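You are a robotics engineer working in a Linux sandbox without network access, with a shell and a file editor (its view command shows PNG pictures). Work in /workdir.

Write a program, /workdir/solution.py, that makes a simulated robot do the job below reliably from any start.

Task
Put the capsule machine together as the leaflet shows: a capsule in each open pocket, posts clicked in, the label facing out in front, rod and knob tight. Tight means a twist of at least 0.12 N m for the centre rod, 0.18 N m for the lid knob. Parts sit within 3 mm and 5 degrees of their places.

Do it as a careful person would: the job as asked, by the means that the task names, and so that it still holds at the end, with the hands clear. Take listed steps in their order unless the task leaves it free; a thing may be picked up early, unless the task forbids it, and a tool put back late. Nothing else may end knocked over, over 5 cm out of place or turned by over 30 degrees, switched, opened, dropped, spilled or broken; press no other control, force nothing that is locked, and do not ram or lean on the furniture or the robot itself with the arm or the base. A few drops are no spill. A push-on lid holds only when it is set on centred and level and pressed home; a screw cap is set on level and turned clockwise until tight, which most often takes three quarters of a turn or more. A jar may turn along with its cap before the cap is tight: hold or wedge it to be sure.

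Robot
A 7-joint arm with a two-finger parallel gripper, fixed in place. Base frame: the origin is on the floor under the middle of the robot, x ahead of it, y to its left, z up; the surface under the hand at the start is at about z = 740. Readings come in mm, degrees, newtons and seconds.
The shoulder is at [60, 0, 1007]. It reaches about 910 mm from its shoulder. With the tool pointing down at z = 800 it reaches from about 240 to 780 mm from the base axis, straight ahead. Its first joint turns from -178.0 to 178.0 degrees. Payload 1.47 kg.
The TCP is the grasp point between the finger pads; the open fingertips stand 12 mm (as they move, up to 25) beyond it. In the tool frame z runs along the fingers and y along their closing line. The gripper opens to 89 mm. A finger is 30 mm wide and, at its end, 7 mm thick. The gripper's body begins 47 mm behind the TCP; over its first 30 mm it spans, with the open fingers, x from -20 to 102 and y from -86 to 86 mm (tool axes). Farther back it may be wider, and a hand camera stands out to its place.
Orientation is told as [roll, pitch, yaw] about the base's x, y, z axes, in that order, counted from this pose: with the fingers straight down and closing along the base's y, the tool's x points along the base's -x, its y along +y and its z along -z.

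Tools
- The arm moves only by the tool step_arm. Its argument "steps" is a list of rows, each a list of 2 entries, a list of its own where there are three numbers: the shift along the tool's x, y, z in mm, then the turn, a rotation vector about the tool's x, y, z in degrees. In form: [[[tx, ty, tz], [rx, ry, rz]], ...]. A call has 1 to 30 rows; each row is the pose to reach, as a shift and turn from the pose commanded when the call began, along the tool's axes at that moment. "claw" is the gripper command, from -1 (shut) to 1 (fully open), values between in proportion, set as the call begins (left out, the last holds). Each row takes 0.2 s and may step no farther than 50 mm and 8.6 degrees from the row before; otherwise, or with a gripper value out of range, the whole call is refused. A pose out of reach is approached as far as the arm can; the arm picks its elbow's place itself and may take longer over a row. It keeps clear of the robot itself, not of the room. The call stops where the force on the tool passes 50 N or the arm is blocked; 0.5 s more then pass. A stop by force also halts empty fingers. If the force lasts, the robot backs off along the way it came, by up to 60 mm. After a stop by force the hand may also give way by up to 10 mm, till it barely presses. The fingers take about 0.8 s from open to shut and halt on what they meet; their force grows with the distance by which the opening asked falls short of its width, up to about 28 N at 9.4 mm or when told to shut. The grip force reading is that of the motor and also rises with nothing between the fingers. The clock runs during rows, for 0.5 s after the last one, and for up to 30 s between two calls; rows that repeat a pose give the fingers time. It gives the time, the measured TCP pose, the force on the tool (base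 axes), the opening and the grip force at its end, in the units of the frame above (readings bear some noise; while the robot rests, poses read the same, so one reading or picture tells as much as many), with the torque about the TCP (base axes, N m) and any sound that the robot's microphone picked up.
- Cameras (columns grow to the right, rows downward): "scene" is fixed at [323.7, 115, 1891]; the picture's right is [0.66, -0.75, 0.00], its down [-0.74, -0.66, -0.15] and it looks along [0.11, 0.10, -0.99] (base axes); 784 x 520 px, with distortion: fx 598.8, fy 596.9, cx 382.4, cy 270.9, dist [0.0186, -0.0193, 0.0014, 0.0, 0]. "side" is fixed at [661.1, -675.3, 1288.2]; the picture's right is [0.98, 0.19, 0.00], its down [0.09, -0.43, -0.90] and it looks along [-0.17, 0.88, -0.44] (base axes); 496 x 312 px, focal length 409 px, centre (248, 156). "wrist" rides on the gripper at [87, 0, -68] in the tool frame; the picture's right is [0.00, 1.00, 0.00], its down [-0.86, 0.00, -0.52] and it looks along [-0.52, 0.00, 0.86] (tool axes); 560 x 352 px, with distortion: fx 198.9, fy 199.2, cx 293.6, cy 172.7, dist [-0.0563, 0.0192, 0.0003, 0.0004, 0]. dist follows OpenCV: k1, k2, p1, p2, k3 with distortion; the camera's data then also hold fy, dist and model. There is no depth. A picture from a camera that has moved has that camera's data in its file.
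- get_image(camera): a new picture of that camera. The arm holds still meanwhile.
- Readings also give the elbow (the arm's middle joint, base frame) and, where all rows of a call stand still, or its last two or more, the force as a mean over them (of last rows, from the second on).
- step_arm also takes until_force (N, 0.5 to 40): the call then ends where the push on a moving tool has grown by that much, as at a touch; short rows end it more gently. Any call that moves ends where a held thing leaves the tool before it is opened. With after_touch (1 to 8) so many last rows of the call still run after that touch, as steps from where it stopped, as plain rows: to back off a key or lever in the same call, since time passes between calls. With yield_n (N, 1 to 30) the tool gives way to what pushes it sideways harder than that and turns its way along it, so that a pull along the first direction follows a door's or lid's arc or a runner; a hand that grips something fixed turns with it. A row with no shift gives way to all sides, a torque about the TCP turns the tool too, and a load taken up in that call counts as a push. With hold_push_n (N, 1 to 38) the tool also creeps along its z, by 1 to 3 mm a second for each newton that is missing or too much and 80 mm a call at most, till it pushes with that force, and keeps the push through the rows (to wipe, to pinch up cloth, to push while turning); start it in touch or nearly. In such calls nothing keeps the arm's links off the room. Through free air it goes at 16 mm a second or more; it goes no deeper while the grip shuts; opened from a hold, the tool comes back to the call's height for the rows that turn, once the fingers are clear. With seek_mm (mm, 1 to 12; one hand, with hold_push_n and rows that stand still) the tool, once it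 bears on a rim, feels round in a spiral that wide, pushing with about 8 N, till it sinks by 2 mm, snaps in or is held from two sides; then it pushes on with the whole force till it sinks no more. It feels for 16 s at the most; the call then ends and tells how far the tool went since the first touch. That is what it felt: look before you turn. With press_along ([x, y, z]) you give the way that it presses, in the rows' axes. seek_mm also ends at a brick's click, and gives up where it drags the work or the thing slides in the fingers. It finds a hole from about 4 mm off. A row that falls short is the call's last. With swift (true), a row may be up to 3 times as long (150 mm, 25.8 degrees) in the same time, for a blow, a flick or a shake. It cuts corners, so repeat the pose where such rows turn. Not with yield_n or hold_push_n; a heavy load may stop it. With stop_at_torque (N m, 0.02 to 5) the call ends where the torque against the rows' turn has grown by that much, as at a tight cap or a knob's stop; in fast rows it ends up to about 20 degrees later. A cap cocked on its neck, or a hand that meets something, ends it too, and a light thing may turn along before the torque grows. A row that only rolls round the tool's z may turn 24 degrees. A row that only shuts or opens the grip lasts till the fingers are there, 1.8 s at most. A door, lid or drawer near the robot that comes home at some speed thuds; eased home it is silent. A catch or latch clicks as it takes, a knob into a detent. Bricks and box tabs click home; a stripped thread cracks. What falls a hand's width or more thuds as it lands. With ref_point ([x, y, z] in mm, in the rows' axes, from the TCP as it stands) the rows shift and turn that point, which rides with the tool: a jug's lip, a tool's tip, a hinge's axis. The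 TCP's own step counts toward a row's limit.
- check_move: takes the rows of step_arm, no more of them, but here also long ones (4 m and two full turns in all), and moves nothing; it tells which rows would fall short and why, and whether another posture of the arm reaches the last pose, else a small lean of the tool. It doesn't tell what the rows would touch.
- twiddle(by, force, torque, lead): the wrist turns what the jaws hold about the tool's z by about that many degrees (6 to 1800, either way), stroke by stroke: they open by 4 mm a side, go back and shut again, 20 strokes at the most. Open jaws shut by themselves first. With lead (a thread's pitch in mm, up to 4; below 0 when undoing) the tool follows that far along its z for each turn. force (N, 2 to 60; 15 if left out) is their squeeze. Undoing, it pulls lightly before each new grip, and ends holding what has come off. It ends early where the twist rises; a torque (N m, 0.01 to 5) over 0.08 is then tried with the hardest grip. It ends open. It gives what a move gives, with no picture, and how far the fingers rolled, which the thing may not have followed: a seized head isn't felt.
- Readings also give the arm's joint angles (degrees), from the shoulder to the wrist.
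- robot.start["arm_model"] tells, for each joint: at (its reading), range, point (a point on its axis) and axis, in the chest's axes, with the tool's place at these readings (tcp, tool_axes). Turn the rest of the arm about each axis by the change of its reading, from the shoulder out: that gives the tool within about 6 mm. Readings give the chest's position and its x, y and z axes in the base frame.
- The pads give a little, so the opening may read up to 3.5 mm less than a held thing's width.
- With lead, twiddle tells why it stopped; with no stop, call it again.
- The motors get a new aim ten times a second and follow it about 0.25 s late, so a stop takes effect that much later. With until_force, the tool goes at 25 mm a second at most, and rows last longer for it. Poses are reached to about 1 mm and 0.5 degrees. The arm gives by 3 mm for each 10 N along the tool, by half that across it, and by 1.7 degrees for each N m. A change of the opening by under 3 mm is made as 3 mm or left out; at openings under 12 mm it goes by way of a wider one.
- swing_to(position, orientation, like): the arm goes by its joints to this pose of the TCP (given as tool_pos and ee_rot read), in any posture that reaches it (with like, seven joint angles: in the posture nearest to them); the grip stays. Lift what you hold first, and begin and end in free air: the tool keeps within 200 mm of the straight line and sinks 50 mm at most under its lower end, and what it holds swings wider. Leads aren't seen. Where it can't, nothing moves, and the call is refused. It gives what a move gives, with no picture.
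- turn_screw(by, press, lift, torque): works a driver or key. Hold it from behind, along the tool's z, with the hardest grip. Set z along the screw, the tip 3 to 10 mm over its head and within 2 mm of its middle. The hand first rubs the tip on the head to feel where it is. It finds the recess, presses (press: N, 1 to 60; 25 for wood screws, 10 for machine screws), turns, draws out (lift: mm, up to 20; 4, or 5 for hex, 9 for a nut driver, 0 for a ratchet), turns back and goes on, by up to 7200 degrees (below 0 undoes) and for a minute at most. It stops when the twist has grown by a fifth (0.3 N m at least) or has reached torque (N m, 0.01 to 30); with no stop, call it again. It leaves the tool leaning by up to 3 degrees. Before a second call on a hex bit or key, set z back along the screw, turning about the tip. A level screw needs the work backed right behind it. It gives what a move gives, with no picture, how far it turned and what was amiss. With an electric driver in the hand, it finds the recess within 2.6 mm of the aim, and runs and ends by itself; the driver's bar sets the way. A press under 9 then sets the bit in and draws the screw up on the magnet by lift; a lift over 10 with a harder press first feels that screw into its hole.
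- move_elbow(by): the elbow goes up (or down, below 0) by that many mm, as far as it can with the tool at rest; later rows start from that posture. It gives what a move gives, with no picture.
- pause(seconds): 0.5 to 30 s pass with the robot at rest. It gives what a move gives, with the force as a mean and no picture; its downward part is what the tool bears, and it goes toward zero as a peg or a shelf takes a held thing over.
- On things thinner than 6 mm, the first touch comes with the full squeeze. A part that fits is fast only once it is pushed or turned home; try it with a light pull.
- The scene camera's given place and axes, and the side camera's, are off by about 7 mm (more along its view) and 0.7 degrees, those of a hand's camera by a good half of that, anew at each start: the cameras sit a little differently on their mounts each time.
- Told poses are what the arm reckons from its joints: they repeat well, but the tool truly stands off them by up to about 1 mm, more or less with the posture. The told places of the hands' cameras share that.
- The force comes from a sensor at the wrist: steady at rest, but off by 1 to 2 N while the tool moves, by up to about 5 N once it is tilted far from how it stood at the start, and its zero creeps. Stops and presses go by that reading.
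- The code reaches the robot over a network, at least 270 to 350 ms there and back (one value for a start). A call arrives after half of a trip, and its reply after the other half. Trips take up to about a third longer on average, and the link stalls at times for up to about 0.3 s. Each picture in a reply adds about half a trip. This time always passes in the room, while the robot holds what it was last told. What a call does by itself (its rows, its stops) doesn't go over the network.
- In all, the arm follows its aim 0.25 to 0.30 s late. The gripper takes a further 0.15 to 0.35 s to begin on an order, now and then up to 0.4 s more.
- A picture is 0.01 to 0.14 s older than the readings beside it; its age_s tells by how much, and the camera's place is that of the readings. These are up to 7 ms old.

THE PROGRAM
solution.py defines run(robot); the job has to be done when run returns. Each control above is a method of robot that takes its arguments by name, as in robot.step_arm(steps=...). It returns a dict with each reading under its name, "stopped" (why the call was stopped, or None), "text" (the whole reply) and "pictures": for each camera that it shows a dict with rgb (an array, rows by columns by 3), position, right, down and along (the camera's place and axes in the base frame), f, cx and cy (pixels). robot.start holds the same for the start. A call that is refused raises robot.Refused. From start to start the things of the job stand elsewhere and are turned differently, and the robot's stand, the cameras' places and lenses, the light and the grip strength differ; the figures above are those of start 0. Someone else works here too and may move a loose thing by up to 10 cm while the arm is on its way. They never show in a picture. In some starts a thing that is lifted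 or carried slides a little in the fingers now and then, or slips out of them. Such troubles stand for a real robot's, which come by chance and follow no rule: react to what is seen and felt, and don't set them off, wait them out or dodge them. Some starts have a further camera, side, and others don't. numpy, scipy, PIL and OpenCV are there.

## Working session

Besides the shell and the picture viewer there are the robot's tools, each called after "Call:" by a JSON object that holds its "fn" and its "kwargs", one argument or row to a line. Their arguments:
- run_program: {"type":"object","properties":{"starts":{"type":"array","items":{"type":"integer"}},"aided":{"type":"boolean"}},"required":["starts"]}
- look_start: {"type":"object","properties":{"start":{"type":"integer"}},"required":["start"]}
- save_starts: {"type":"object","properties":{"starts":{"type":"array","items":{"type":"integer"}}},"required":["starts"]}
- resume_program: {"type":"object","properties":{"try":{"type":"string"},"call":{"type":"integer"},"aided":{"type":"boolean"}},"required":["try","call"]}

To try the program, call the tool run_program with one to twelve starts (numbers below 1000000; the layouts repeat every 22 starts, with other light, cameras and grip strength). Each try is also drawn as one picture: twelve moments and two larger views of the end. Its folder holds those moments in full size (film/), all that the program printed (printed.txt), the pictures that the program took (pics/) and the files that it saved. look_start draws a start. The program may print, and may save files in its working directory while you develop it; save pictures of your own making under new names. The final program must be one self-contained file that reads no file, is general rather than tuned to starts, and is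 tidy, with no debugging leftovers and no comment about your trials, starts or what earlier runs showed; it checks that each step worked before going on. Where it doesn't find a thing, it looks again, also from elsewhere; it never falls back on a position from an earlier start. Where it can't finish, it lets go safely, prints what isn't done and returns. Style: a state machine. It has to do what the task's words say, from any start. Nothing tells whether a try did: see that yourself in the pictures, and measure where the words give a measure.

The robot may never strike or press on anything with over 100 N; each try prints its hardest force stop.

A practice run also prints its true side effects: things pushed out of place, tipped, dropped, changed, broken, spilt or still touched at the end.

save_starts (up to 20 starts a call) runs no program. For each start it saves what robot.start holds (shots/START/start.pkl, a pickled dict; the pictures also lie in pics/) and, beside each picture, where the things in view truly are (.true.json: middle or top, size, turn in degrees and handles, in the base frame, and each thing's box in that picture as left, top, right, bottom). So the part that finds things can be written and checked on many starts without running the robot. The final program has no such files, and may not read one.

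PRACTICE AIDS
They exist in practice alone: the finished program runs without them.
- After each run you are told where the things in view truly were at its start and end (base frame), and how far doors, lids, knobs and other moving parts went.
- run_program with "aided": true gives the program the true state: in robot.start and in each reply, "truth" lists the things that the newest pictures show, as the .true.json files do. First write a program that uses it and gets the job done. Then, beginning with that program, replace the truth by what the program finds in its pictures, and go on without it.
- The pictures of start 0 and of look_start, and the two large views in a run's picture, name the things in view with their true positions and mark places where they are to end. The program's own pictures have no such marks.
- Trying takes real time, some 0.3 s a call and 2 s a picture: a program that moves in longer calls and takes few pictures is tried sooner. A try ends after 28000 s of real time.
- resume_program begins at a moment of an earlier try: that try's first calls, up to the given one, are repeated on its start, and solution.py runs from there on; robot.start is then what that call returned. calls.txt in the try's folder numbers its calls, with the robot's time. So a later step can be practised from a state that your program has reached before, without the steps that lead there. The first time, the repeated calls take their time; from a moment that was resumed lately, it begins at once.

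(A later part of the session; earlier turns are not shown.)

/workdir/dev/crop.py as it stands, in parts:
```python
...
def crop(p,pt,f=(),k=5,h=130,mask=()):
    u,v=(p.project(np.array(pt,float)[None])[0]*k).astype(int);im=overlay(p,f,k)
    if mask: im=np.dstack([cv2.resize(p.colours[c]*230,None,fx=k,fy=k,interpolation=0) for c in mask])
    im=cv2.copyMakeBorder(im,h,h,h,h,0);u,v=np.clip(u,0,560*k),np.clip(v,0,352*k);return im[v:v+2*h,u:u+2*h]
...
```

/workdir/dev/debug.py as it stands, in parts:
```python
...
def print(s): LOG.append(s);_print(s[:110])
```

Call:
{"fn": "run_program", "kwargs": {
  "starts": [234,235,236,237,238,239,240,241,242,243,244,245]
}}

```text
start 234: the program ran to its end; ended at 1572 s after 653 calls; force stops 0; side effects: none; picture: runs/050_start234/film.png
truly, at the start (base frame, mm): machine body middle [449.0, -233.0, 790.0], turned -84.0 degrees; coin drawer middle [287.0, -181.0, 777.0], turned 178.0 degrees; coin mechanism middle [381.0, -400.0, 769.0], turned 99.0 degrees; deck plate middle [537.0, -36.0, 754.0], turned -96.0 degrees; capsule wheel middle [388.0, -37.0, 755.0], turned -103.0 degrees; brush plate middle [645.0, -392.0, 755.0], turned -79.0 degrees; toy capsule middle [253.0, -466.0, 756.0], turned -93.0 degrees; toy capsule middle [271.0, -539.0, 756.0], turned -121.0 degrees; toy capsule middle [466.0, -580.0, 756.0], turned 85.0 degrees; plain pane middle [467.0, 229.0, 797.0], turned -7.0 degrees; plain pane middle [462.0, 192.0, 797.0], turned -7.0 degrees; plain pane middle [457.0, 154.0, 797.0], turned -7.0 degrees; front pane middle [452.0, 116.0, 797.0], turned -7.0 degrees; machine lid middle [608.0, -546.0, 753.0], turned 177.0 degrees; corner post middle [347.0, 240.0, 806.0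], turned -97.0 degrees; corner post middle [340.0, 186.0, 806.0], turned -97.0 degrees
truly, at the end (base frame, mm): machine body middle [449.0, -233.0, 790.0], turned -84.0 degrees; coin drawer middle [437.0, -203.0, 788.0], turned 96.0 degrees; coin mechanism middle [371.0, -212.0, 811.0], turned -84.0 degrees; deck plate middle [452.0, -233.0, 848.0], turned -84.0 degrees; capsule wheel middle [452.0, -233.0, 854.0], turned -84.0 degrees; brush plate middle [456.0, -271.0, 858.0], turned -84.0 degrees; toy capsule middle [486.0, -230.0, 855.0], turned 16.0 degrees; toy capsule middle [415.0, -238.0, 855.0], turned -74.0 degrees; toy capsule middle [448.0, -198.0, 855.0], turned 59.0 degrees; plain pane middle [443.0, -162.0, 889.0], turned 6.0 degrees; plain pane middle [523.0, -224.0, 889.0], turned -84.0 degrees; plain pane middle [460.0, -303.0, 889.0], turned 6.0 degrees; front pane middle [381.0, -241.0, 889.0], turned -84.0 degrees; machine lid middle [452.0, -233.0, 946.0], turned 96.0 degrees; corner post middle [530.0, -296.0, 884.0], turned -174.0 degrees; corner post middle [389.0, -311.0, 884.0], turned -174.0 degrees
centre rod: tight at 0.17 N m
post 4: it does not go in
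lid: it slipped out of the fingers
lid knob: tight at 0.32 N m
The capsule machine is assembled.

start 235: the program ran to its end; ended at 1433 s after 614 calls; force stops 0; side effects: none; picture: runs/050_start235/film.png
truly, at the start (base frame, mm): machine body middle [505.0, 230.0, 790.0], turned 56.0 degrees; coin drawer middle [557.0, 1.0, 777.0], turned -127.0 degrees; coin mechanism middle [698.0, -163.0, 769.0], turned 147.0 degrees; deck plate middle [449.0, 420.0, 754.0], turned -44.0 degrees; capsule wheel middle [322.0, 312.0, 755.0], turned -45.0 degrees; brush plate middle [614.0, 347.0, 755.0], turned 1.0 degrees; toy capsule middle [633.0, -85.0, 756.0], turned 141.0 degrees; toy capsule middle [774.0, -119.0, 756.0], turned -8.0 degrees; toy capsule middle [748.0, 65.0, 756.0], turned -25.0 degrees; plain pane middle [354.0, 653.0, 797.0], turned 38.0 degrees; plain pane middle [377.0, 624.0, 797.0], turned 38.0 degrees; plain pane middle [401.0, 594.0, 797.0], turned 38.0 degrees; front pane middle [424.0, 564.0, 797.0], turned 38.0 degrees; machine lid middle [929.0, -6.0, 753.0], turned -14.0 degrees; corner post middle [262.0, 576.0, 806.0], turned -52.0 degrees; corner post middle [296.0, 533.0, 806.0], turned -52.0 degrees
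truly, at the end (base frame, mm): machine body middle [505.0, 230.0, 790.0], turned 56.0 degrees; coin drawer middle [495.0, 198.0, 788.0], turned -124.0 degrees; coin mechanism middle [551.0, 162.0, 811.0], turned 56.0 degrees; deck plate middle [503.0, 232.0, 848.0], turned 56.0 degrees; capsule wheel middle [503.0, 232.0, 854.0], turned -34.0 degrees; brush plate middle [524.0, 264.0, 858.0], turned 56.0 degrees; toy capsule middle [532.0, 211.0, 855.0], turned 122.0 degrees; toy capsule middle [473.0, 252.0, 855.0], turned 2.0 degrees; toy capsule middle [482.0, 202.0, 855.0], turned 30.0 degrees; plain pane middle [463.0, 172.0, 889.0], turned -34.0 degrees; plain pane middle [445.0, 271.0, 889.0], turned 56.0 degrees; plain pane middle [543.0, 289.0, 889.0], turned -34.0 degrees; front pane middle [562.0, 192.0, 889.0], turned 56.0 degrees; machine lid middle [503.0, 231.0, 946.0], turned 56.0 degrees; corner post middle [484.0, 330.0, 884.0], turned -34.0 degrees; corner post middle [601.0, 250.0, 884.0], turned -34.0 degrees
centre rod: tight at 0.21 N m
post 2: it does not go in
lid knob: tight at 0.31 N m
The capsule machine is assembled.

start 236: the program ran to its end; ended at 1931 s after 841 calls; force stops 0; side effects: none; picture: runs/050_start236/film.png
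truly, at the start (base frame, mm): machine body middle [506.0, 198.0, 790.0], turned -37.0 degrees; coin drawer middle [626.0, 91.0, 777.0], turned -54.0 degrees; coin mechanism middle [528.0, 29.0, 769.0], turned -121.0 degrees; deck plate middle [521.0, 454.0, 754.0], turned 58.0 degrees; capsule wheel middle [379.0, 331.0, 755.0], turned -54.0 degrees; brush plate middle [661.0, 317.0, 755.0], turned 51.0 degrees; toy capsule middle [652.0, -46.0, 756.0], turned -73.0 degrees; toy capsule middle [689.0, -96.0, 756.0], turned -67.0 degrees; toy capsule middle [716.0, 13.0, 756.0], turned -70.0 degrees; plain pane middle [326.0, 614.0, 797.0], turned 52.0 degrees; plain pane middle [356.0, 591.0, 797.0], turned 52.0 degrees; plain pane middle [386.0, 567.0, 797.0], turned 52.0 degrees; front pane middle [415.0, 543.0, 797.0], turned 52.0 degrees; machine lid middle [875.0, 82.0, 753.0], turned 163.0 degrees; corner post middle [255.0, 517.0, 806.0], turned -38.0 degrees; corner post middle [298.0, 483.0, 806.0], turned -38.0 degrees
truly, at the end (base frame, mm): machine body middle [506.0, 198.0, 790.0], turned -37.0 degrees; coin drawer middle [475.0, 210.0, 788.0], turned -37.0 degrees; coin mechanism middle [437.0, 155.0, 811.0], turned -37.0 degrees; deck plate middle [508.0, 199.0, 848.0], turned -37.0 degrees; capsule wheel middle [508.0, 199.0, 854.0], turned -37.0 degrees; brush plate middle [538.0, 176.0, 858.0], turned -37.0 degrees; toy capsule middle [479.0, 220.0, 855.0], turned -109.0 degrees; toy capsule middle [529.0, 228.0, 855.0], turned 11.0 degrees; toy capsule middle [486.0, 171.0, 855.0], turned 145.0 degrees; plain pane middle [451.0, 243.0, 889.0], turned 53.0 degrees; plain pane middle [550.0, 257.0, 889.0], turned -37.0 degrees; plain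 pane middle [564.0, 157.0, 890.0], turned 53.0 degrees; front pane middle [465.0, 143.0, 889.0], turned -37.0 degrees; machine lid middle [508.0, 200.0, 946.0], turned 143.0 degrees; corner post middle [607.0, 214.0, 884.0], turned -37.0 degrees; corner post middle [522.0, 100.0, 884.0], turned -37.0 degrees
deck plate: it slipped out of the fingers
deck plate: it does not go in
centre rod: tight at 0.17 N m
plain pane 1: it slipped out of the fingers
plain pane 1: it lies flat and was slid along
plain pane 1: it lies flat and was slid along
plain pane 1: it slipped out of the fingers
plain pane 1: it lies flat and was slid along
plain pane 1: the fingers ran into something
lid knob: tight at 0.36 N m
The capsule machine is assembled.

start 237: the program ran to its end; ended at 1424 s after 598 calls; force stops 0; side effects: none; picture: runs/050_start237/film.png
truly, at the start (base frame, mm): machine body middle [491.0, -165.0, 790.0], turned -71.0 degrees; coin drawer middle [453.0, -368.0, 777.0], turned 8.0 degrees; coin mechanism middle [331.0, -186.0, 769.0], turned 47.0 degrees; deck plate middle [608.0, 55.0, 754.0], turned -92.0 degrees; capsule wheel middle [374.0, 49.0, 755.0], turned -116.0 degrees; brush plate middle [660.0, -175.0, 755.0], turned -7.0 degrees; toy capsule middle [372.0, -367.0, 756.0], turned -84.0 degrees; toy capsule middle [424.0, -528.0, 756.0], turned -53.0 degrees; toy capsule middle [321.0, -438.0, 756.0], turned -105.0 degrees; plain pane middle [593.0, 282.0, 797.0], turned 1.0 degrees; plain pane middle [594.0, 244.0, 797.0], turned 1.0 degrees; plain pane middle [594.0, 206.0, 797.0], turned 1.0 degrees; front pane middle [595.0, 168.0, 797.0], turned 1.0 degrees; machine lid middle [720.0, -501.0, 753.0], turned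 -158.0 degrees; corner post middle [473.0, 276.0, 806.0], turned -89.0 degrees; corner post middle [474.0, 221.0, 806.0], turned -89.0 degrees
truly, at the end (base frame, mm): machine body middle [492.0, -165.0, 790.0], turned -71.0 degrees; coin drawer middle [473.0, -138.0, 788.0], turned -71.0 degrees; coin mechanism middle [411.0, -161.0, 811.0], turned -71.0 degrees; deck plate middle [494.0, -164.0, 848.0], turned -71.0 degrees; capsule wheel middle [494.0, -164.0, 854.0], turned -72.0 degrees; brush plate middle [506.0, -199.0, 858.0], turned -71.0 degrees; toy capsule middle [459.0, -176.0, 855.0], turned -51.0 degrees; toy capsule middle [528.0, -153.0, 855.0], turned 63.0 degrees; toy capsule middle [482.0, -130.0, 855.0], turned -118.0 degrees; plain pane middle [472.0, -97.0, 889.0], turned 19.0 degrees; plain pane middle [562.0, -142.0, 890.0], turned -71.0 degrees; plain pane middle [517.0, -232.0, 889.0], turned 19.0 degrees; front pane middle [426.0, -188.0, 889.0], turned -71.0 degrees; machine lid middle [494.0, -165.0, 946.0], turned -71.0 degrees; corner post middle [584.0, -209.0, 884.0], turned -71.0 degrees; corner post middle [449.0, -254.0, 884.0], turned -161.0 degrees
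capsule wheel: it slipped out of the fingers
centre rod: tight at 0.19 N m
plain pane 1: it slipped out of the fingers
lid knob: tight at 0.32 N m
The capsule machine is assembled.

start 238: the program ran to its end; ended at 1306 s after 537 calls; force stops 0; side effects: none; picture: runs/050_start238/film.png
truly, at the start (base frame, mm): machine body middle [564.0, 348.0, 790.0], turned -39.0 degrees; coin drawer middle [482.0, 199.0, 777.0], turned 17.0 degrees; coin mechanism middle [640.0, 129.0, 769.0], turned -22.0 degrees; deck plate middle [490.0, 525.0, 754.0], turned -47.0 degrees; capsule wheel middle [384.0, 416.0, 755.0], turned -50.0 degrees; brush plate middle [772.0, 200.0, 755.0], turned -66.0 degrees; toy capsule middle [609.0, 54.0, 756.0], turned -33.0 degrees; toy capsule middle [705.0, 27.0, 756.0], turned -36.0 degrees; toy capsule middle [737.0, 89.0, 756.0], turned 135.0 degrees; plain pane middle [301.0, 658.0, 797.0], turned 31.0 degrees; plain pane middle [320.0, 625.0, 797.0], turned 31.0 degrees; plain pane middle [340.0, 592.0, 797.0], turned 31.0 degrees; front pane middle [359.0, 560.0, 797.0], turned 31.0 degrees; machine lid middle [921.0, 116.0, 753.0], turned 136.0 degrees; corner post middle [200.0, 593.0, 806.0], turned -59.0 degrees; corner post middle [228.0, 545.0, 806.0], turned -59.0 degrees
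truly, at the end (base frame, mm): machine body middle [564.0, 348.0, 790.0], turned -39.0 degrees; coin drawer middle [532.0, 360.0, 788.0], turned -39.0 degrees; coin mechanism middle [493.0, 307.0, 811.0], turned -39.0 degrees; deck plate middle [565.0, 349.0, 848.0], turned -39.0 degrees; capsule wheel middle [565.0, 349.0, 854.0], turned -38.0 degrees; brush plate middle [595.0, 325.0, 858.0], turned -38.0 degrees; toy capsule middle [543.0, 322.0, 855.0], turned 2.0 degrees; toy capsule middle [588.0, 378.0, 855.0], turned 30.0 degrees; toy capsule middle [538.0, 373.0, 855.0], turned 81.0 degrees; plain pane middle [510.0, 394.0, 890.0], turned 51.0 degrees; plain pane middle [609.0, 406.0, 889.0], turned -39.0 degrees; plain pane middle [621.0, 305.0, 889.0], turned 52.0 degrees; front pane middle [520.0, 294.0, 889.0], turned -39.0 degrees; machine lid middle [566.0, 349.0, 946.0], turned 141.0 degrees; corner post middle [665.0, 361.0, 884.0], turned -129.0 degrees; corner post middle [576.0, 250.0, 884.0], turned -39.0 degrees
centre rod: tight at 0.18 N m
lid knob: tight at 0.32 N m
The capsule machine is assembled.

start 239: the program ran to its end; ended at 1308 s after 543 calls; force stops 0; side effects: none; picture: runs/050_start239/film.png
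truly, at the start (base frame, mm): machine body middle [558.0, 334.0, 790.0], turned -45.0 degrees; coin drawer middle [767.0, -140.0, 777.0], turned -144.0 degrees; coin mechanism middle [577.0, 132.0, 769.0], turned -48.0 degrees; deck plate middle [464.0, 524.0, 754.0], turned 37.0 degrees; capsule wheel middle [357.0, 382.0, 755.0], turned -41.0 degrees; brush plate middle [675.0, 231.0, 766.0], turned -88.0 degrees; toy capsule middle [549.0, 26.0, 756.0], turned -142.0 degrees; toy capsule middle [718.0, -63.0, 756.0], turned -36.0 degrees; toy capsule middle [681.0, 65.0, 756.0], turned -43.0 degrees; plain pane middle [303.0, 672.0, 797.0], turned 45.0 degrees; plain pane middle [329.0, 645.0, 797.0], turned 45.0 degrees; plain pane middle [356.0, 618.0, 797.0], turned 45.0 degrees; front pane middle [383.0, 591.0, 797.0], turned 45.0 degrees; machine lid middle [805.0, 147.0, 753.0], turned 136.0 degrees; corner post middle [220.0, 585.0, 806.0], turned -45.0 degrees; corner post middle [259.0, 546.0, 806.0], turned -45.0 degrees
truly, at the end (base frame, mm): machine body middle [558.0, 334.0, 790.0], turned -45.0 degrees; coin drawer middle [529.0, 350.0, 788.0], turned -45.0 degrees; coin mechanism middle [483.0, 302.0, 811.0], turned -45.0 degrees; deck plate middle [561.0, 336.0, 848.0], turned -45.0 degrees; capsule wheel middle [560.0, 336.0, 854.0], turned -45.0 degrees; brush plate middle [588.0, 309.0, 858.0], turned -45.0 degrees; toy capsule middle [535.0, 310.0, 855.0], turned -112.0 degrees; toy capsule middle [586.0, 361.0, 855.0], turned 23.0 degrees; toy capsule middle [535.0, 361.0, 855.0], turned -88.0 degrees; plain pane middle [510.0, 386.0, 890.0], turned 45.0 degrees; plain pane middle [610.0, 386.0, 889.0], turned -45.0 degrees; plain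 pane middle [610.0, 286.0, 889.0], turned 45.0 degrees; front pane middle [509.0, 285.0, 889.0], turned -45.0 degrees; machine lid middle [561.0, 337.0, 946.0], turned 135.0 degrees; corner post middle [660.0, 336.0, 884.0], turned -44.0 degrees; corner post middle [560.0, 235.0, 884.0], turned -45.0 degrees
centre rod: tight at 0.20 N m
lid knob: tight at 0.32 N m
The capsule machine is assembled.

start 240: the program ran to its end; ended at 1747 s after 737 calls; force stops 0; side effects: none; picture: runs/050_start240/film.png
truly, at the start (base frame, mm): machine body middle [550.0, -193.0, 790.0], turned -94.0 degrees; coin drawer middle [430.0, -402.0, 777.0], turned 1.0 degrees; coin mechanism middle [320.0, -286.0, 769.0], turned 129.0 degrees; deck plate middle [580.0, -2.0, 754.0], turned -104.0 degrees; capsule wheel middle [371.0, -59.0, 755.0], turned 165.0 degrees; brush plate middle [533.0, -324.0, 758.0], turned 83.0 degrees; toy capsule middle [329.0, -530.0, 756.0], turned 39.0 degrees; toy capsule middle [316.0, -591.0, 756.0], turned -113.0 degrees; toy capsule middle [509.0, -495.0, 756.0], turned -85.0 degrees; plain pane middle [560.0, 235.0, 797.0], turned 0.0 degrees; plain pane middle [561.0, 197.0, 797.0], turned 0.0 degrees; plain pane middle [561.0, 159.0, 797.0], turned 0.0 degrees; front pane middle [561.0, 121.0, 797.0], turned 0.0 degrees; machine lid middle [703.0, -537.0, 753.0], turned -45.0 degrees; corner post middle [440.0, 230.0, 806.0], turned -90.0 degrees; corner post middle [441.0, 175.0, 806.0], turned -90.0 degrees
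truly, at the end (base frame, mm): machine body middle [550.0, -193.0, 790.0], turned -94.0 degrees; coin drawer middle [543.0, -160.0, 788.0], turned -93.0 degrees; coin mechanism middle [476.0, -158.0, 811.0], turned -94.0 degrees; deck plate middle [552.0, -193.0, 848.0], turned -94.0 degrees; capsule wheel middle [552.0, -193.0, 854.0], turned 176.0 degrees; brush plate middle [549.0, -231.0, 858.0], turned -94.0 degrees; toy capsule middle [588.0, -195.0, 855.0], turned 110.0 degrees; toy capsule middle [555.0, -157.0, 855.0], turned -146.0 degrees; toy capsule middle [517.0, -190.0, 855.0], turned -59.0 degrees; plain pane middle [556.0, -122.0, 889.0], turned -4.0 degrees; plain pane middle [623.0, -198.0, 889.0], turned -94.0 degrees; plain pane middle [549.0, -264.0, 889.0], turned -3.0 degrees; front pane middle [482.0, -188.0, 889.0], turned -94.0 degrees; machine lid middle [553.0, -192.0, 946.0], turned -94.0 degrees; corner post middle [619.0, -268.0, 884.0], turned -93.0 degrees; corner post middle [477.0, -259.0, 884.0], turned -93.0 degrees
coin drawer: it slipped out of the fingers
coin drawer: it was put down for a new grip
coin mechanism: it slipped out of the fingers
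coin mechanism: it was put down for a new grip
centre rod: tight at 0.15 N m
post 2: it slipped out of the fingers
post 3: it slipped out of the fingers
lid knob: tight at 0.32 N m
The capsule machine is assembled.

start 241: the program ran to its end; ended at 1351 s after 562 calls; force stops 0; side effects: none; picture: runs/050_start241/film.png
truly, at the start (base frame, mm): machine body middle [543.0, -178.0, 790.0], turned -77.0 degrees; coin drawer middle [342.0, -259.0, 777.0], turned 79.0 degrees; coin mechanism middle [319.0, -132.0, 769.0], turned -108.0 degrees; deck plate middle [544.0, 14.0, 754.0], turned 22.0 degrees; capsule wheel middle [316.0, 13.0, 755.0], turned -69.0 degrees; brush plate middle [538.0, -338.0, 767.0], turned -76.0 degrees; toy capsule middle [356.0, -401.0, 756.0], turned -66.0 degrees; toy capsule middle [308.0, -556.0, 756.0], turned -109.0 degrees; toy capsule middle [401.0, -521.0, 756.0], turned -39.0 degrees; plain pane middle [556.0, 248.0, 797.0], turned -3.0 degrees; plain pane middle [554.0, 210.0, 797.0], turned -3.0 degrees; plain pane middle [552.0, 172.0, 797.0], turned -3.0 degrees; front pane middle [550.0, 134.0, 797.0], turned -3.0 degrees; machine lid middle [662.0, -524.0, 753.0], turned -137.0 degrees; corner post middle [436.0, 249.0, 806.0], turned -93.0 degrees; corner post middle [433.0, 194.0, 806.0], turned -93.0 degrees
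truly, at the end (base frame, mm): machine body middle [544.0, -178.0, 790.0], turned -77.0 degrees; coin drawer middle [528.0, -148.0, 788.0], turned 103.0 degrees; coin mechanism middle [464.0, -165.0, 811.0], turned -77.0 degrees; deck plate middle [547.0, -178.0, 848.0], turned -77.0 degrees; capsule wheel middle [547.0, -178.0, 854.0], turned -77.0 degrees; brush plate middle [555.0, -215.0, 858.0], turned -77.0 degrees; toy capsule middle [513.0, -186.0, 855.0], turned -21.0 degrees; toy capsule middle [540.0, -143.0, 855.0], turned -125.0 degrees; toy capsule middle [582.0, -170.0, 855.0], turned 48.0 degrees; plain pane middle [531.0, -107.0, 889.0], turned 13.0 degrees; plain pane middle [616.0, -161.0, 889.0], turned -77.0 degrees; plain pane middle [563.0, -246.0, 889.0], turned 13.0 degrees; front pane middle [477.0, -193.0, 889.0], turned -77.0 degrees; machine lid middle [547.0, -177.0, 946.0], turned -77.0 degrees; corner post middle [632.0, -230.0, 884.0], turned -77.0 degrees; corner post middle [493.0, -262.0, 884.0], turned -77.0 degrees
coin drawer: it is not where it was seen
centre rod: tight at 0.23 N m
lid knob: tight at 0.27 N m
The capsule machine is assembled.

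start 242: the program ran to its end; ended at 1291 s after 528 calls; force stops 0; side effects: none; picture: runs/050_start242/film.png
truly, at the start (base frame, mm): machine body middle [489.0, 265.0, 790.0], turned -46.0 degrees; coin drawer middle [418.0, 113.0, 777.0], turned -134.0 degrees; coin mechanism middle [554.0, 130.0, 769.0], turned 107.0 degrees; deck plate middle [431.0, 445.0, 754.0], turned 127.0 degrees; capsule wheel middle [272.0, 309.0, 755.0], turned 154.0 degrees; brush plate middle [670.0, 223.0, 761.0], turned 80.0 degrees; toy capsule middle [510.0, 22.0, 756.0], turned -26.0 degrees; toy capsule middle [765.0, -35.0, 756.0], turned -6.0 degrees; toy capsule middle [615.0, -36.0, 756.0], turned -30.0 degrees; plain pane middle [273.0, 640.0, 797.0], turned 40.0 degrees; plain pane middle [297.0, 611.0, 797.0], turned 40.0 degrees; plain pane middle [322.0, 581.0, 797.0], turned 40.0 degrees; front pane middle [346.0, 552.0, 797.0], turned 40.0 degrees; machine lid middle [862.0, 98.0, 753.0], turned -176.0 degrees; corner post middle [184.0, 559.0, 806.0], turned -50.0 degrees; corner post middle [219.0, 517.0, 806.0], turned -50.0 degrees
truly, at the end (base frame, mm): machine body middle [489.0, 265.0, 790.0], turned -46.0 degrees; coin drawer middle [460.0, 282.0, 788.0], turned 134.0 degrees; coin mechanism middle [414.0, 234.0, 811.0], turned -47.0 degrees; deck plate middle [491.0, 267.0, 848.0], turned -47.0 degrees; capsule wheel middle [490.0, 267.0, 854.0], turned 134.0 degrees; brush plate middle [517.0, 239.0, 858.0], turned -47.0 degrees; toy capsule middle [466.0, 293.0, 855.0], turned -75.0 degrees; toy capsule middle [517.0, 292.0, 855.0], turned -113.0 degrees; toy capsule middle [464.0, 242.0, 855.0], turned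 -7.0 degrees; plain pane middle [443.0, 319.0, 889.0], turned 44.0 degrees; plain pane middle [544.0, 316.0, 889.0], turned -47.0 degrees; plain pane middle [540.0, 215.0, 889.0], turned 44.0 degrees; front pane middle [440.0, 218.0, 889.0], turned -46.0 degrees; machine lid middle [493.0, 267.0, 946.0], turned 134.0 degrees; corner post middle [592.0, 265.0, 884.0], turned -46.0 degrees; corner post middle [489.0, 167.0, 884.0], turned -47.0 degrees
centre rod: tight at 0.21 N m
lid knob: tight at 0.29 N m
The capsule machine is assembled.

start 243: the program ran to its end; ended at 1280 s after 522 calls; force stops 0; side effects: none; picture: runs/050_start243/film.png
truly, at the start (base frame, mm): machine body middle [513.0, 302.0, 790.0], turned -139.0 degrees; coin drawer middle [407.0, 143.0, 777.0], turned -94.0 degrees; coin mechanism middle [599.0, 41.0, 769.0], turned -41.0 degrees; deck plate middle [398.0, 473.0, 754.0], turned -67.0 degrees; capsule wheel middle [303.0, 275.0, 755.0], turned -43.0 degrees; brush plate middle [666.0, 181.0, 763.0], turned -113.0 degrees; toy capsule middle [568.0, -29.0, 756.0], turned -46.0 degrees; toy capsule middle [693.0, -64.0, 756.0], turned 109.0 degrees; toy capsule middle [644.0, -22.0, 756.0], turned -75.0 degrees; plain pane middle [220.0, 649.0, 797.0], turned 51.0 degrees; plain pane middle [250.0, 625.0, 797.0], turned 51.0 degrees; plain pane middle [279.0, 601.0, 797.0], turned 51.0 degrees; front pane middle [309.0, 577.0, 797.0], turned 51.0 degrees; machine lid middle [839.0, 103.0, 753.0], turned 145.0 degrees; corner post middle [148.0, 553.0, 806.0], turned -39.0 degrees; corner post middle [190.0, 519.0, 806.0], turned -39.0 degrees
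truly, at the end (base frame, mm): machine body middle [512.0, 302.0, 790.0], turned -139.0 degrees; coin drawer middle [530.0, 330.0, 788.0], turned -139.0 degrees; coin mechanism middle [485.0, 379.0, 811.0], turned -139.0 degrees; deck plate middle [514.0, 299.0, 848.0], turned -139.0 degrees; capsule wheel middle [515.0, 299.0, 854.0], turned -48.0 degrees; brush plate middle [486.0, 274.0, 858.0], turned -139.0 degrees; toy capsule middle [541.0, 324.0, 855.0], turned -4.0 degrees; toy capsule middle [539.0, 272.0, 855.0], turned 89.0 degrees; toy capsule middle [490.0, 326.0, 855.0], turned 26.0 degrees; plain pane middle [568.0, 347.0, 890.0], turned -49.0 degrees; plain pane middle [561.0, 247.0, 889.0], turned 41.0 degrees; plain pane middle [461.0, 253.0, 889.0], turned -49.0 degrees; front pane middle [467.0, 354.0, 889.0], turned -139.0 degrees; machine lid middle [515.0, 300.0, 946.0], turned -139.0 degrees; corner post middle [507.0, 200.0, 884.0], turned -49.0 degrees; corner post middle [414.0, 307.0, 884.0], turned -49.0 degrees
centre rod: tight at 0.22 N m
lid knob: tight at 0.27 N m
The capsule machine is assembled.

start 244: the program ran to its end; ended at 1307 s after 530 calls; force stops 0; side effects: none; picture: runs/050_start244/film.png
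truly, at the start (base frame, mm): machine body middle [577.0, 207.0, 790.0], turned 20.0 degrees; coin drawer middle [444.0, 101.0, 777.0], turned 22.0 degrees; coin mechanism middle [710.0, -182.0, 769.0], turned -154.0 degrees; deck plate middle [500.0, 404.0, 754.0], turned -39.0 degrees; capsule wheel middle [329.0, 242.0, 755.0], turned -46.0 degrees; brush plate middle [732.0, 277.0, 755.0], turned 60.0 degrees; toy capsule middle [678.0, -13.0, 756.0], turned -53.0 degrees; toy capsule middle [797.0, -121.0, 756.0], turned 58.0 degrees; toy capsule middle [626.0, -70.0, 756.0], turned -41.0 degrees; plain pane middle [251.0, 528.0, 797.0], turned 58.0 degrees; plain pane middle [283.0, 508.0, 797.0], turned 58.0 degrees; plain pane middle [316.0, 488.0, 797.0], turned 58.0 degrees; front pane middle [348.0, 468.0, 797.0], turned 58.0 degrees; machine lid middle [829.0, 31.0, 753.0], turned 136.0 degrees; corner post middle [191.0, 423.0, 806.0], turned -32.0 degrees; corner post middle [238.0, 394.0, 806.0], turned -32.0 degrees
truly, at the end (base frame, mm): machine body middle [577.0, 207.0, 790.0], turned 20.0 degrees; coin drawer middle [551.0, 188.0, 788.0], turned 20.0 degrees; coin mechanism middle [576.0, 125.0, 811.0], turned 20.0 degrees; deck plate middle [577.0, 210.0, 848.0], turned 20.0 degrees; capsule wheel middle [577.0, 211.0, 854.0], turned -70.0 degrees; brush plate middle [612.0, 223.0, 858.0], turned 20.0 degrees; toy capsule middle [565.0, 244.0, 855.0], turned -101.0 degrees; toy capsule middle [544.0, 197.0, 855.0], turned -119.0 degrees; toy capsule middle [590.0, 176.0, 855.0], turned -126.0 degrees; plain pane middle [509.0, 184.0, 889.0], turned 110.0 degrees; plain pane middle [551.0, 277.0, 890.0], turned 20.0 degrees; plain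 pane middle [643.0, 235.0, 889.0], turned 111.0 degrees; front pane middle [602.0, 143.0, 889.0], turned 20.0 degrees; machine lid middle [577.0, 209.0, 946.0], turned -159.0 degrees; corner post middle [618.0, 301.0, 884.0], turned -69.0 degrees; corner post middle [668.0, 168.0, 884.0], turned -70.0 degrees
centre rod: tight at 0.17 N m
lid knob: tight at 0.33 N m
The capsule machine is assembled.

start 245: the program ran to its end; ended at 1307 s after 539 calls; force stops 0; side effects: none; picture: runs/050_start245/film.png
truly, at the start (base frame, mm): machine body middle [493.0, 281.0, 790.0], turned -45.0 degrees; coin drawer middle [596.0, 131.0, 777.0], turned -124.0 degrees; coin mechanism middle [444.0, 112.0, 769.0], turned 21.0 degrees; deck plate middle [332.0, 402.0, 754.0], turned -31.0 degrees; capsule wheel middle [350.0, 192.0, 755.0], turned 53.0 degrees; brush plate middle [712.0, 301.0, 758.0], turned -163.0 degrees; toy capsule middle [602.0, -66.0, 756.0], turned -71.0 degrees; toy capsule middle [784.0, -12.0, 756.0], turned 16.0 degrees; toy capsule middle [690.0, -18.0, 756.0], turned 37.0 degrees; plain pane middle [238.0, 626.0, 797.0], turned 43.0 degrees; plain pane middle [264.0, 598.0, 797.0], turned 43.0 degrees; plain pane middle [290.0, 571.0, 797.0], turned 43.0 degrees; front pane middle [316.0, 543.0, 797.0], turned 43.0 degrees; machine lid middle [831.0, 169.0, 753.0], turned -128.0 degrees; corner post middle [154.0, 541.0, 806.0], turned -47.0 degrees; corner post middle [191.0, 501.0, 806.0], turned -47.0 degrees
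truly, at the end (base frame, mm): machine body middle [493.0, 281.0, 790.0], turned -45.0 degrees; coin drawer middle [464.0, 297.0, 788.0], turned 135.0 degrees; coin mechanism middle [419.0, 248.0, 811.0], turned -45.0 degrees; deck plate middle [494.0, 283.0, 848.0], turned -45.0 degrees; capsule wheel middle [494.0, 283.0, 854.0], turned -135.0 degrees; brush plate middle [521.0, 256.0, 858.0], turned -46.0 degrees; toy capsule middle [467.0, 310.0, 855.0], turned -118.0 degrees; toy capsule middle [520.0, 307.0, 855.0], turned 57.0 degrees; toy capsule middle [468.0, 259.0, 855.0], turned 64.0 degrees; plain pane middle [444.0, 332.0, 889.0], turned 45.0 degrees; plain pane middle [545.0, 333.0, 890.0], turned -45.0 degrees; plain pane middle [545.0, 232.0, 890.0], turned 45.0 degrees; front pane middle [445.0, 232.0, 889.0], turned -45.0 degrees; machine lid middle [496.0, 283.0, 946.0], turned -45.0 degrees; corner post middle [595.0, 283.0, 884.0], turned -45.0 degrees; corner post middle [495.0, 183.0, 884.0], turned -45.0 degrees
centre rod: tight at 0.23 N m
lid knob: tight at 0.27 N m
The capsule machine is assembled.
```

```bash
cd /workdir && cmp solution.py dev/final_v12.py && echo same_as_tested; ls runs/050_start234 | head; cat > dev/h5.py <<'E'
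import glob
from PIL import Image,ImageDraw
fs=sorted(glob.glob('/workdir/runs/050_start*/film.png'))
W,H=480,300
m=Image.new('RGB',(4*W,3*H))
for i,f in enumerate(fs):
    im=Image.open(f).convert('RGB').crop((640,600,1280,1000)).resize((W,H),Image.LANCZOS)
    d=ImageDraw.Draw(im);d.rectangle((0,0,30,14),fill='black');d.text((3,1),f.split('/')[-2][-3:],fill='white')
    m.paste(im,(i%4*W,i//4*H))
m.save('/workdir/m.png')
E
python3 dev/h5.py
cat > dev/h6.py <<'E'
import numpy as np
# true end positions as told after run 050: body x,y,yaw ; drawer ; mech ; deck ; wheel ; brush ; 3 capsules ; 3 plain panes ; front ; lid ; 2 posts
T={234:[(449,-233,-84),(437,-203),(371,-212),(452,-233),(452,-233),(456,-271),(486,-230),(415,-238),(448,-198),(443,-162),(523,-224),(460,-303),(381,-241),(452,-233),(530,-296),(389,-311)],
235:[(505,230,56),(495,198),(551,162),(503,232),(503,232),(524,264),(532,211),(473,252),(482,202),(463,172),(445,271),(543,289),(562,192),(503,231),(484,330),(601,250)],
236:[(506,198,-37),(475,210),(437,155),(508,199),(508,199),(538,176),(479,220),(529,228),(486,171),(451,243),(550,257),(564,157),(465,143),(508,200),(607,214),(522,100)],
237:[(492,-165,-71),(473,-138),(411,-161),(494,-164),(494,-164),(506,-199),(459,-176),(528,-153),(482,-130),(472,-97),(562,-142),(517,-232),(426,-188),(494,-165),(584,-209),(449,-254)],
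238:[(564,348,-39),(532,360),(493,307),(565,349),(565,349),(595,325),(543,322),(588,378),(538,373),(510,394),(609,406),(621,305),(520,294),(566,349),(665,361),(576,250)],
239:[(558,334,-45),(529,350),(483,302),(561,336),(560,336),(588,309),(535,310),(586,361),(535,361),(510,386),(610,386),(610,286),(509,285),(561,337),(660,336),(560,235)],
240:[(550,-193,-94),(543,-160),(476,-158),(552,-193),(552,-193),(549,-231),(588,-195),(555,-157),(517,-190),(556,-122),(623,-198),(549,-264),(482,-188),(553,-192),(619,-268),(477,-259)],
241:[(544,-178,-77),(528,-148),(464,-165),(547,-178),(547,-178),(555,-215),(513,-186),(540,-143),(582,-170),(531,-107),(616,-161),(563,-246),(477,-193),(547,-177),(632,-230),(493,-262)],
242:[(489,265,-46),(460,282),(414,234),(491,267),(490,267),(517,239),(466,293),(517,292),(464,242),(443,319),(544,316),(540,215),(440,218),(493,267),(592,265),(489,167)],
243:[(512,302,-139),(530,330),(485,379),(514,299),(515,299),(486,274),(541,324),(539,272),(490,326),(568,347),(561,247),(461,253),(467,354),(515,300),(507,200),(414,307)],
244:[(577,207,20),(551,188),(576,125),(577,210),(577,211),(612,223),(565,244),(544,197),(590,176),(509,184),(551,277),(643,235),(602,143),(577,209),(618,301),(668,168)],
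245:[(493,281,-45),(464,297),(419,248),(494,283),(494,283),(521,256),(467,310),(520,307),(468,259),(444,332),(545,333),(545,232),(445,232),(496,283),(595,283),(495,183)]}
N=['drawer','mech','deck','wheel','brush']+['cap']*3+['pane']*3+['front','lid','post','post']
P=dict(drawer=[(-32,-12)],mech=[(-30,-78.5)],deck=[(0,0)],wheel=[(0,0)],brush=[(38,0)],cap=[(0,36),(-36,0),(0,-36)],pane=[(71,0),(0,71),(-71,0)],front=[(0,-71)],lid=[(0,0)],post=[(a,b) for a in(-71,71) for b in(-71,71)])
for s,t in T.items():
    x,y,a=t[0];c,n=np.cos(np.radians(a)),np.sin(np.radians(a));R=np.array([[c,-n],[n,c]]);o=np.array([x,y])+R@[0,2.5]
    e=[(min(np.linalg.norm(R.T@(np.array(p)-o)-q) for q in P[k]),k) for k,p in zip(N,t[1:])]
    print(s,'worst %.1f mm (%s)'%max(e))
E
python3 dev/h6.py; grep -c slipped runs/050_start*/printed.txt
```

```text
same_as_tested
calls.txt
film
film.png
pics
printed.txt
solution.py
234 worst 1.6 mm (cap)
235 worst 1.3 mm (pane)
236 worst 1.7 mm (cap)
237 worst 1.4 mm (front)
238 worst 1.5 mm (pane)
239 worst 1.7 mm (lid)
240 worst 1.5 mm (pane)
241 worst 1.8 mm (cap)
242 worst 2.2 mm (lid)
243 worst 2.0 mm (cap)
244 worst 1.9 mm (wheel)
245 worst 2.9 mm (cap)
runs/050_start234/printed.txt:1
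runs/050_start235/printed.txt:0
runs/050_start236/printed.txt:3
runs/050_start237/printed.txt:2
runs/050_start238/printed.txt:0
runs/050_start239/printed.txt:0
runs/050_start240/printed.txt:4
runs/050_start241/printed.txt:0
runs/050_start242/printed.txt:0
runs/050_start243/printed.txt:0
runs/050_start244/printed.txt:0
runs/050_start245/printed.txt:0
```

View /workdir/m.png

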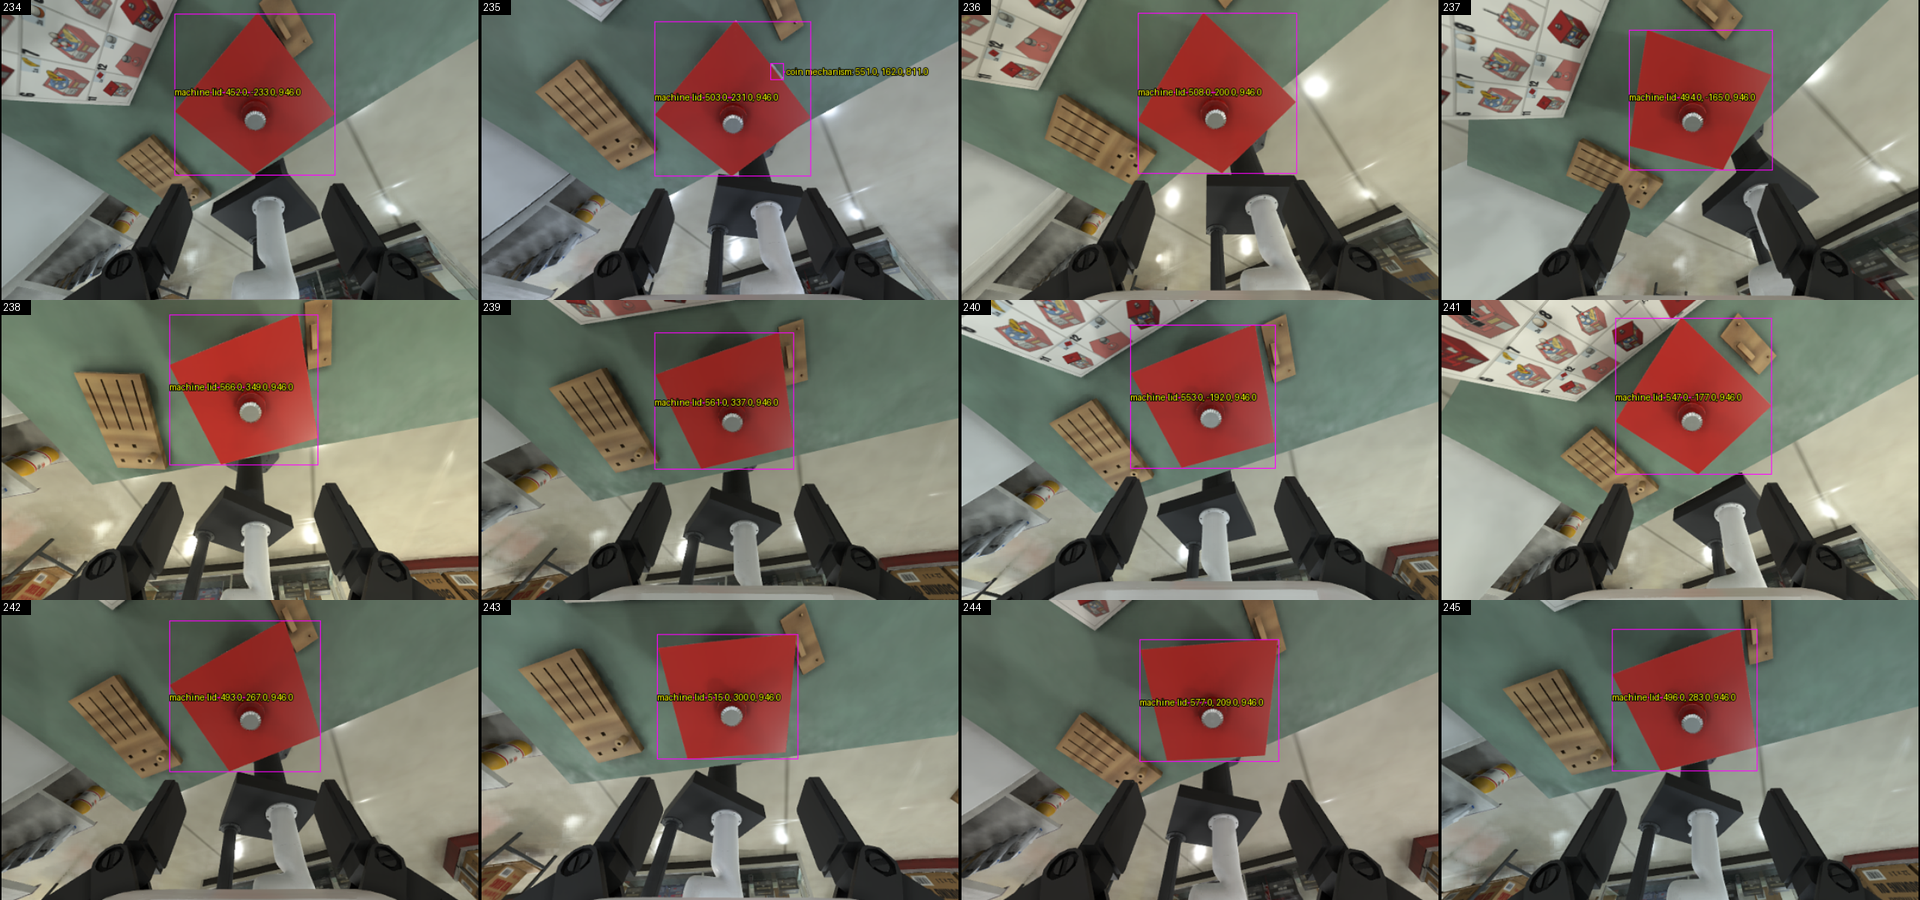

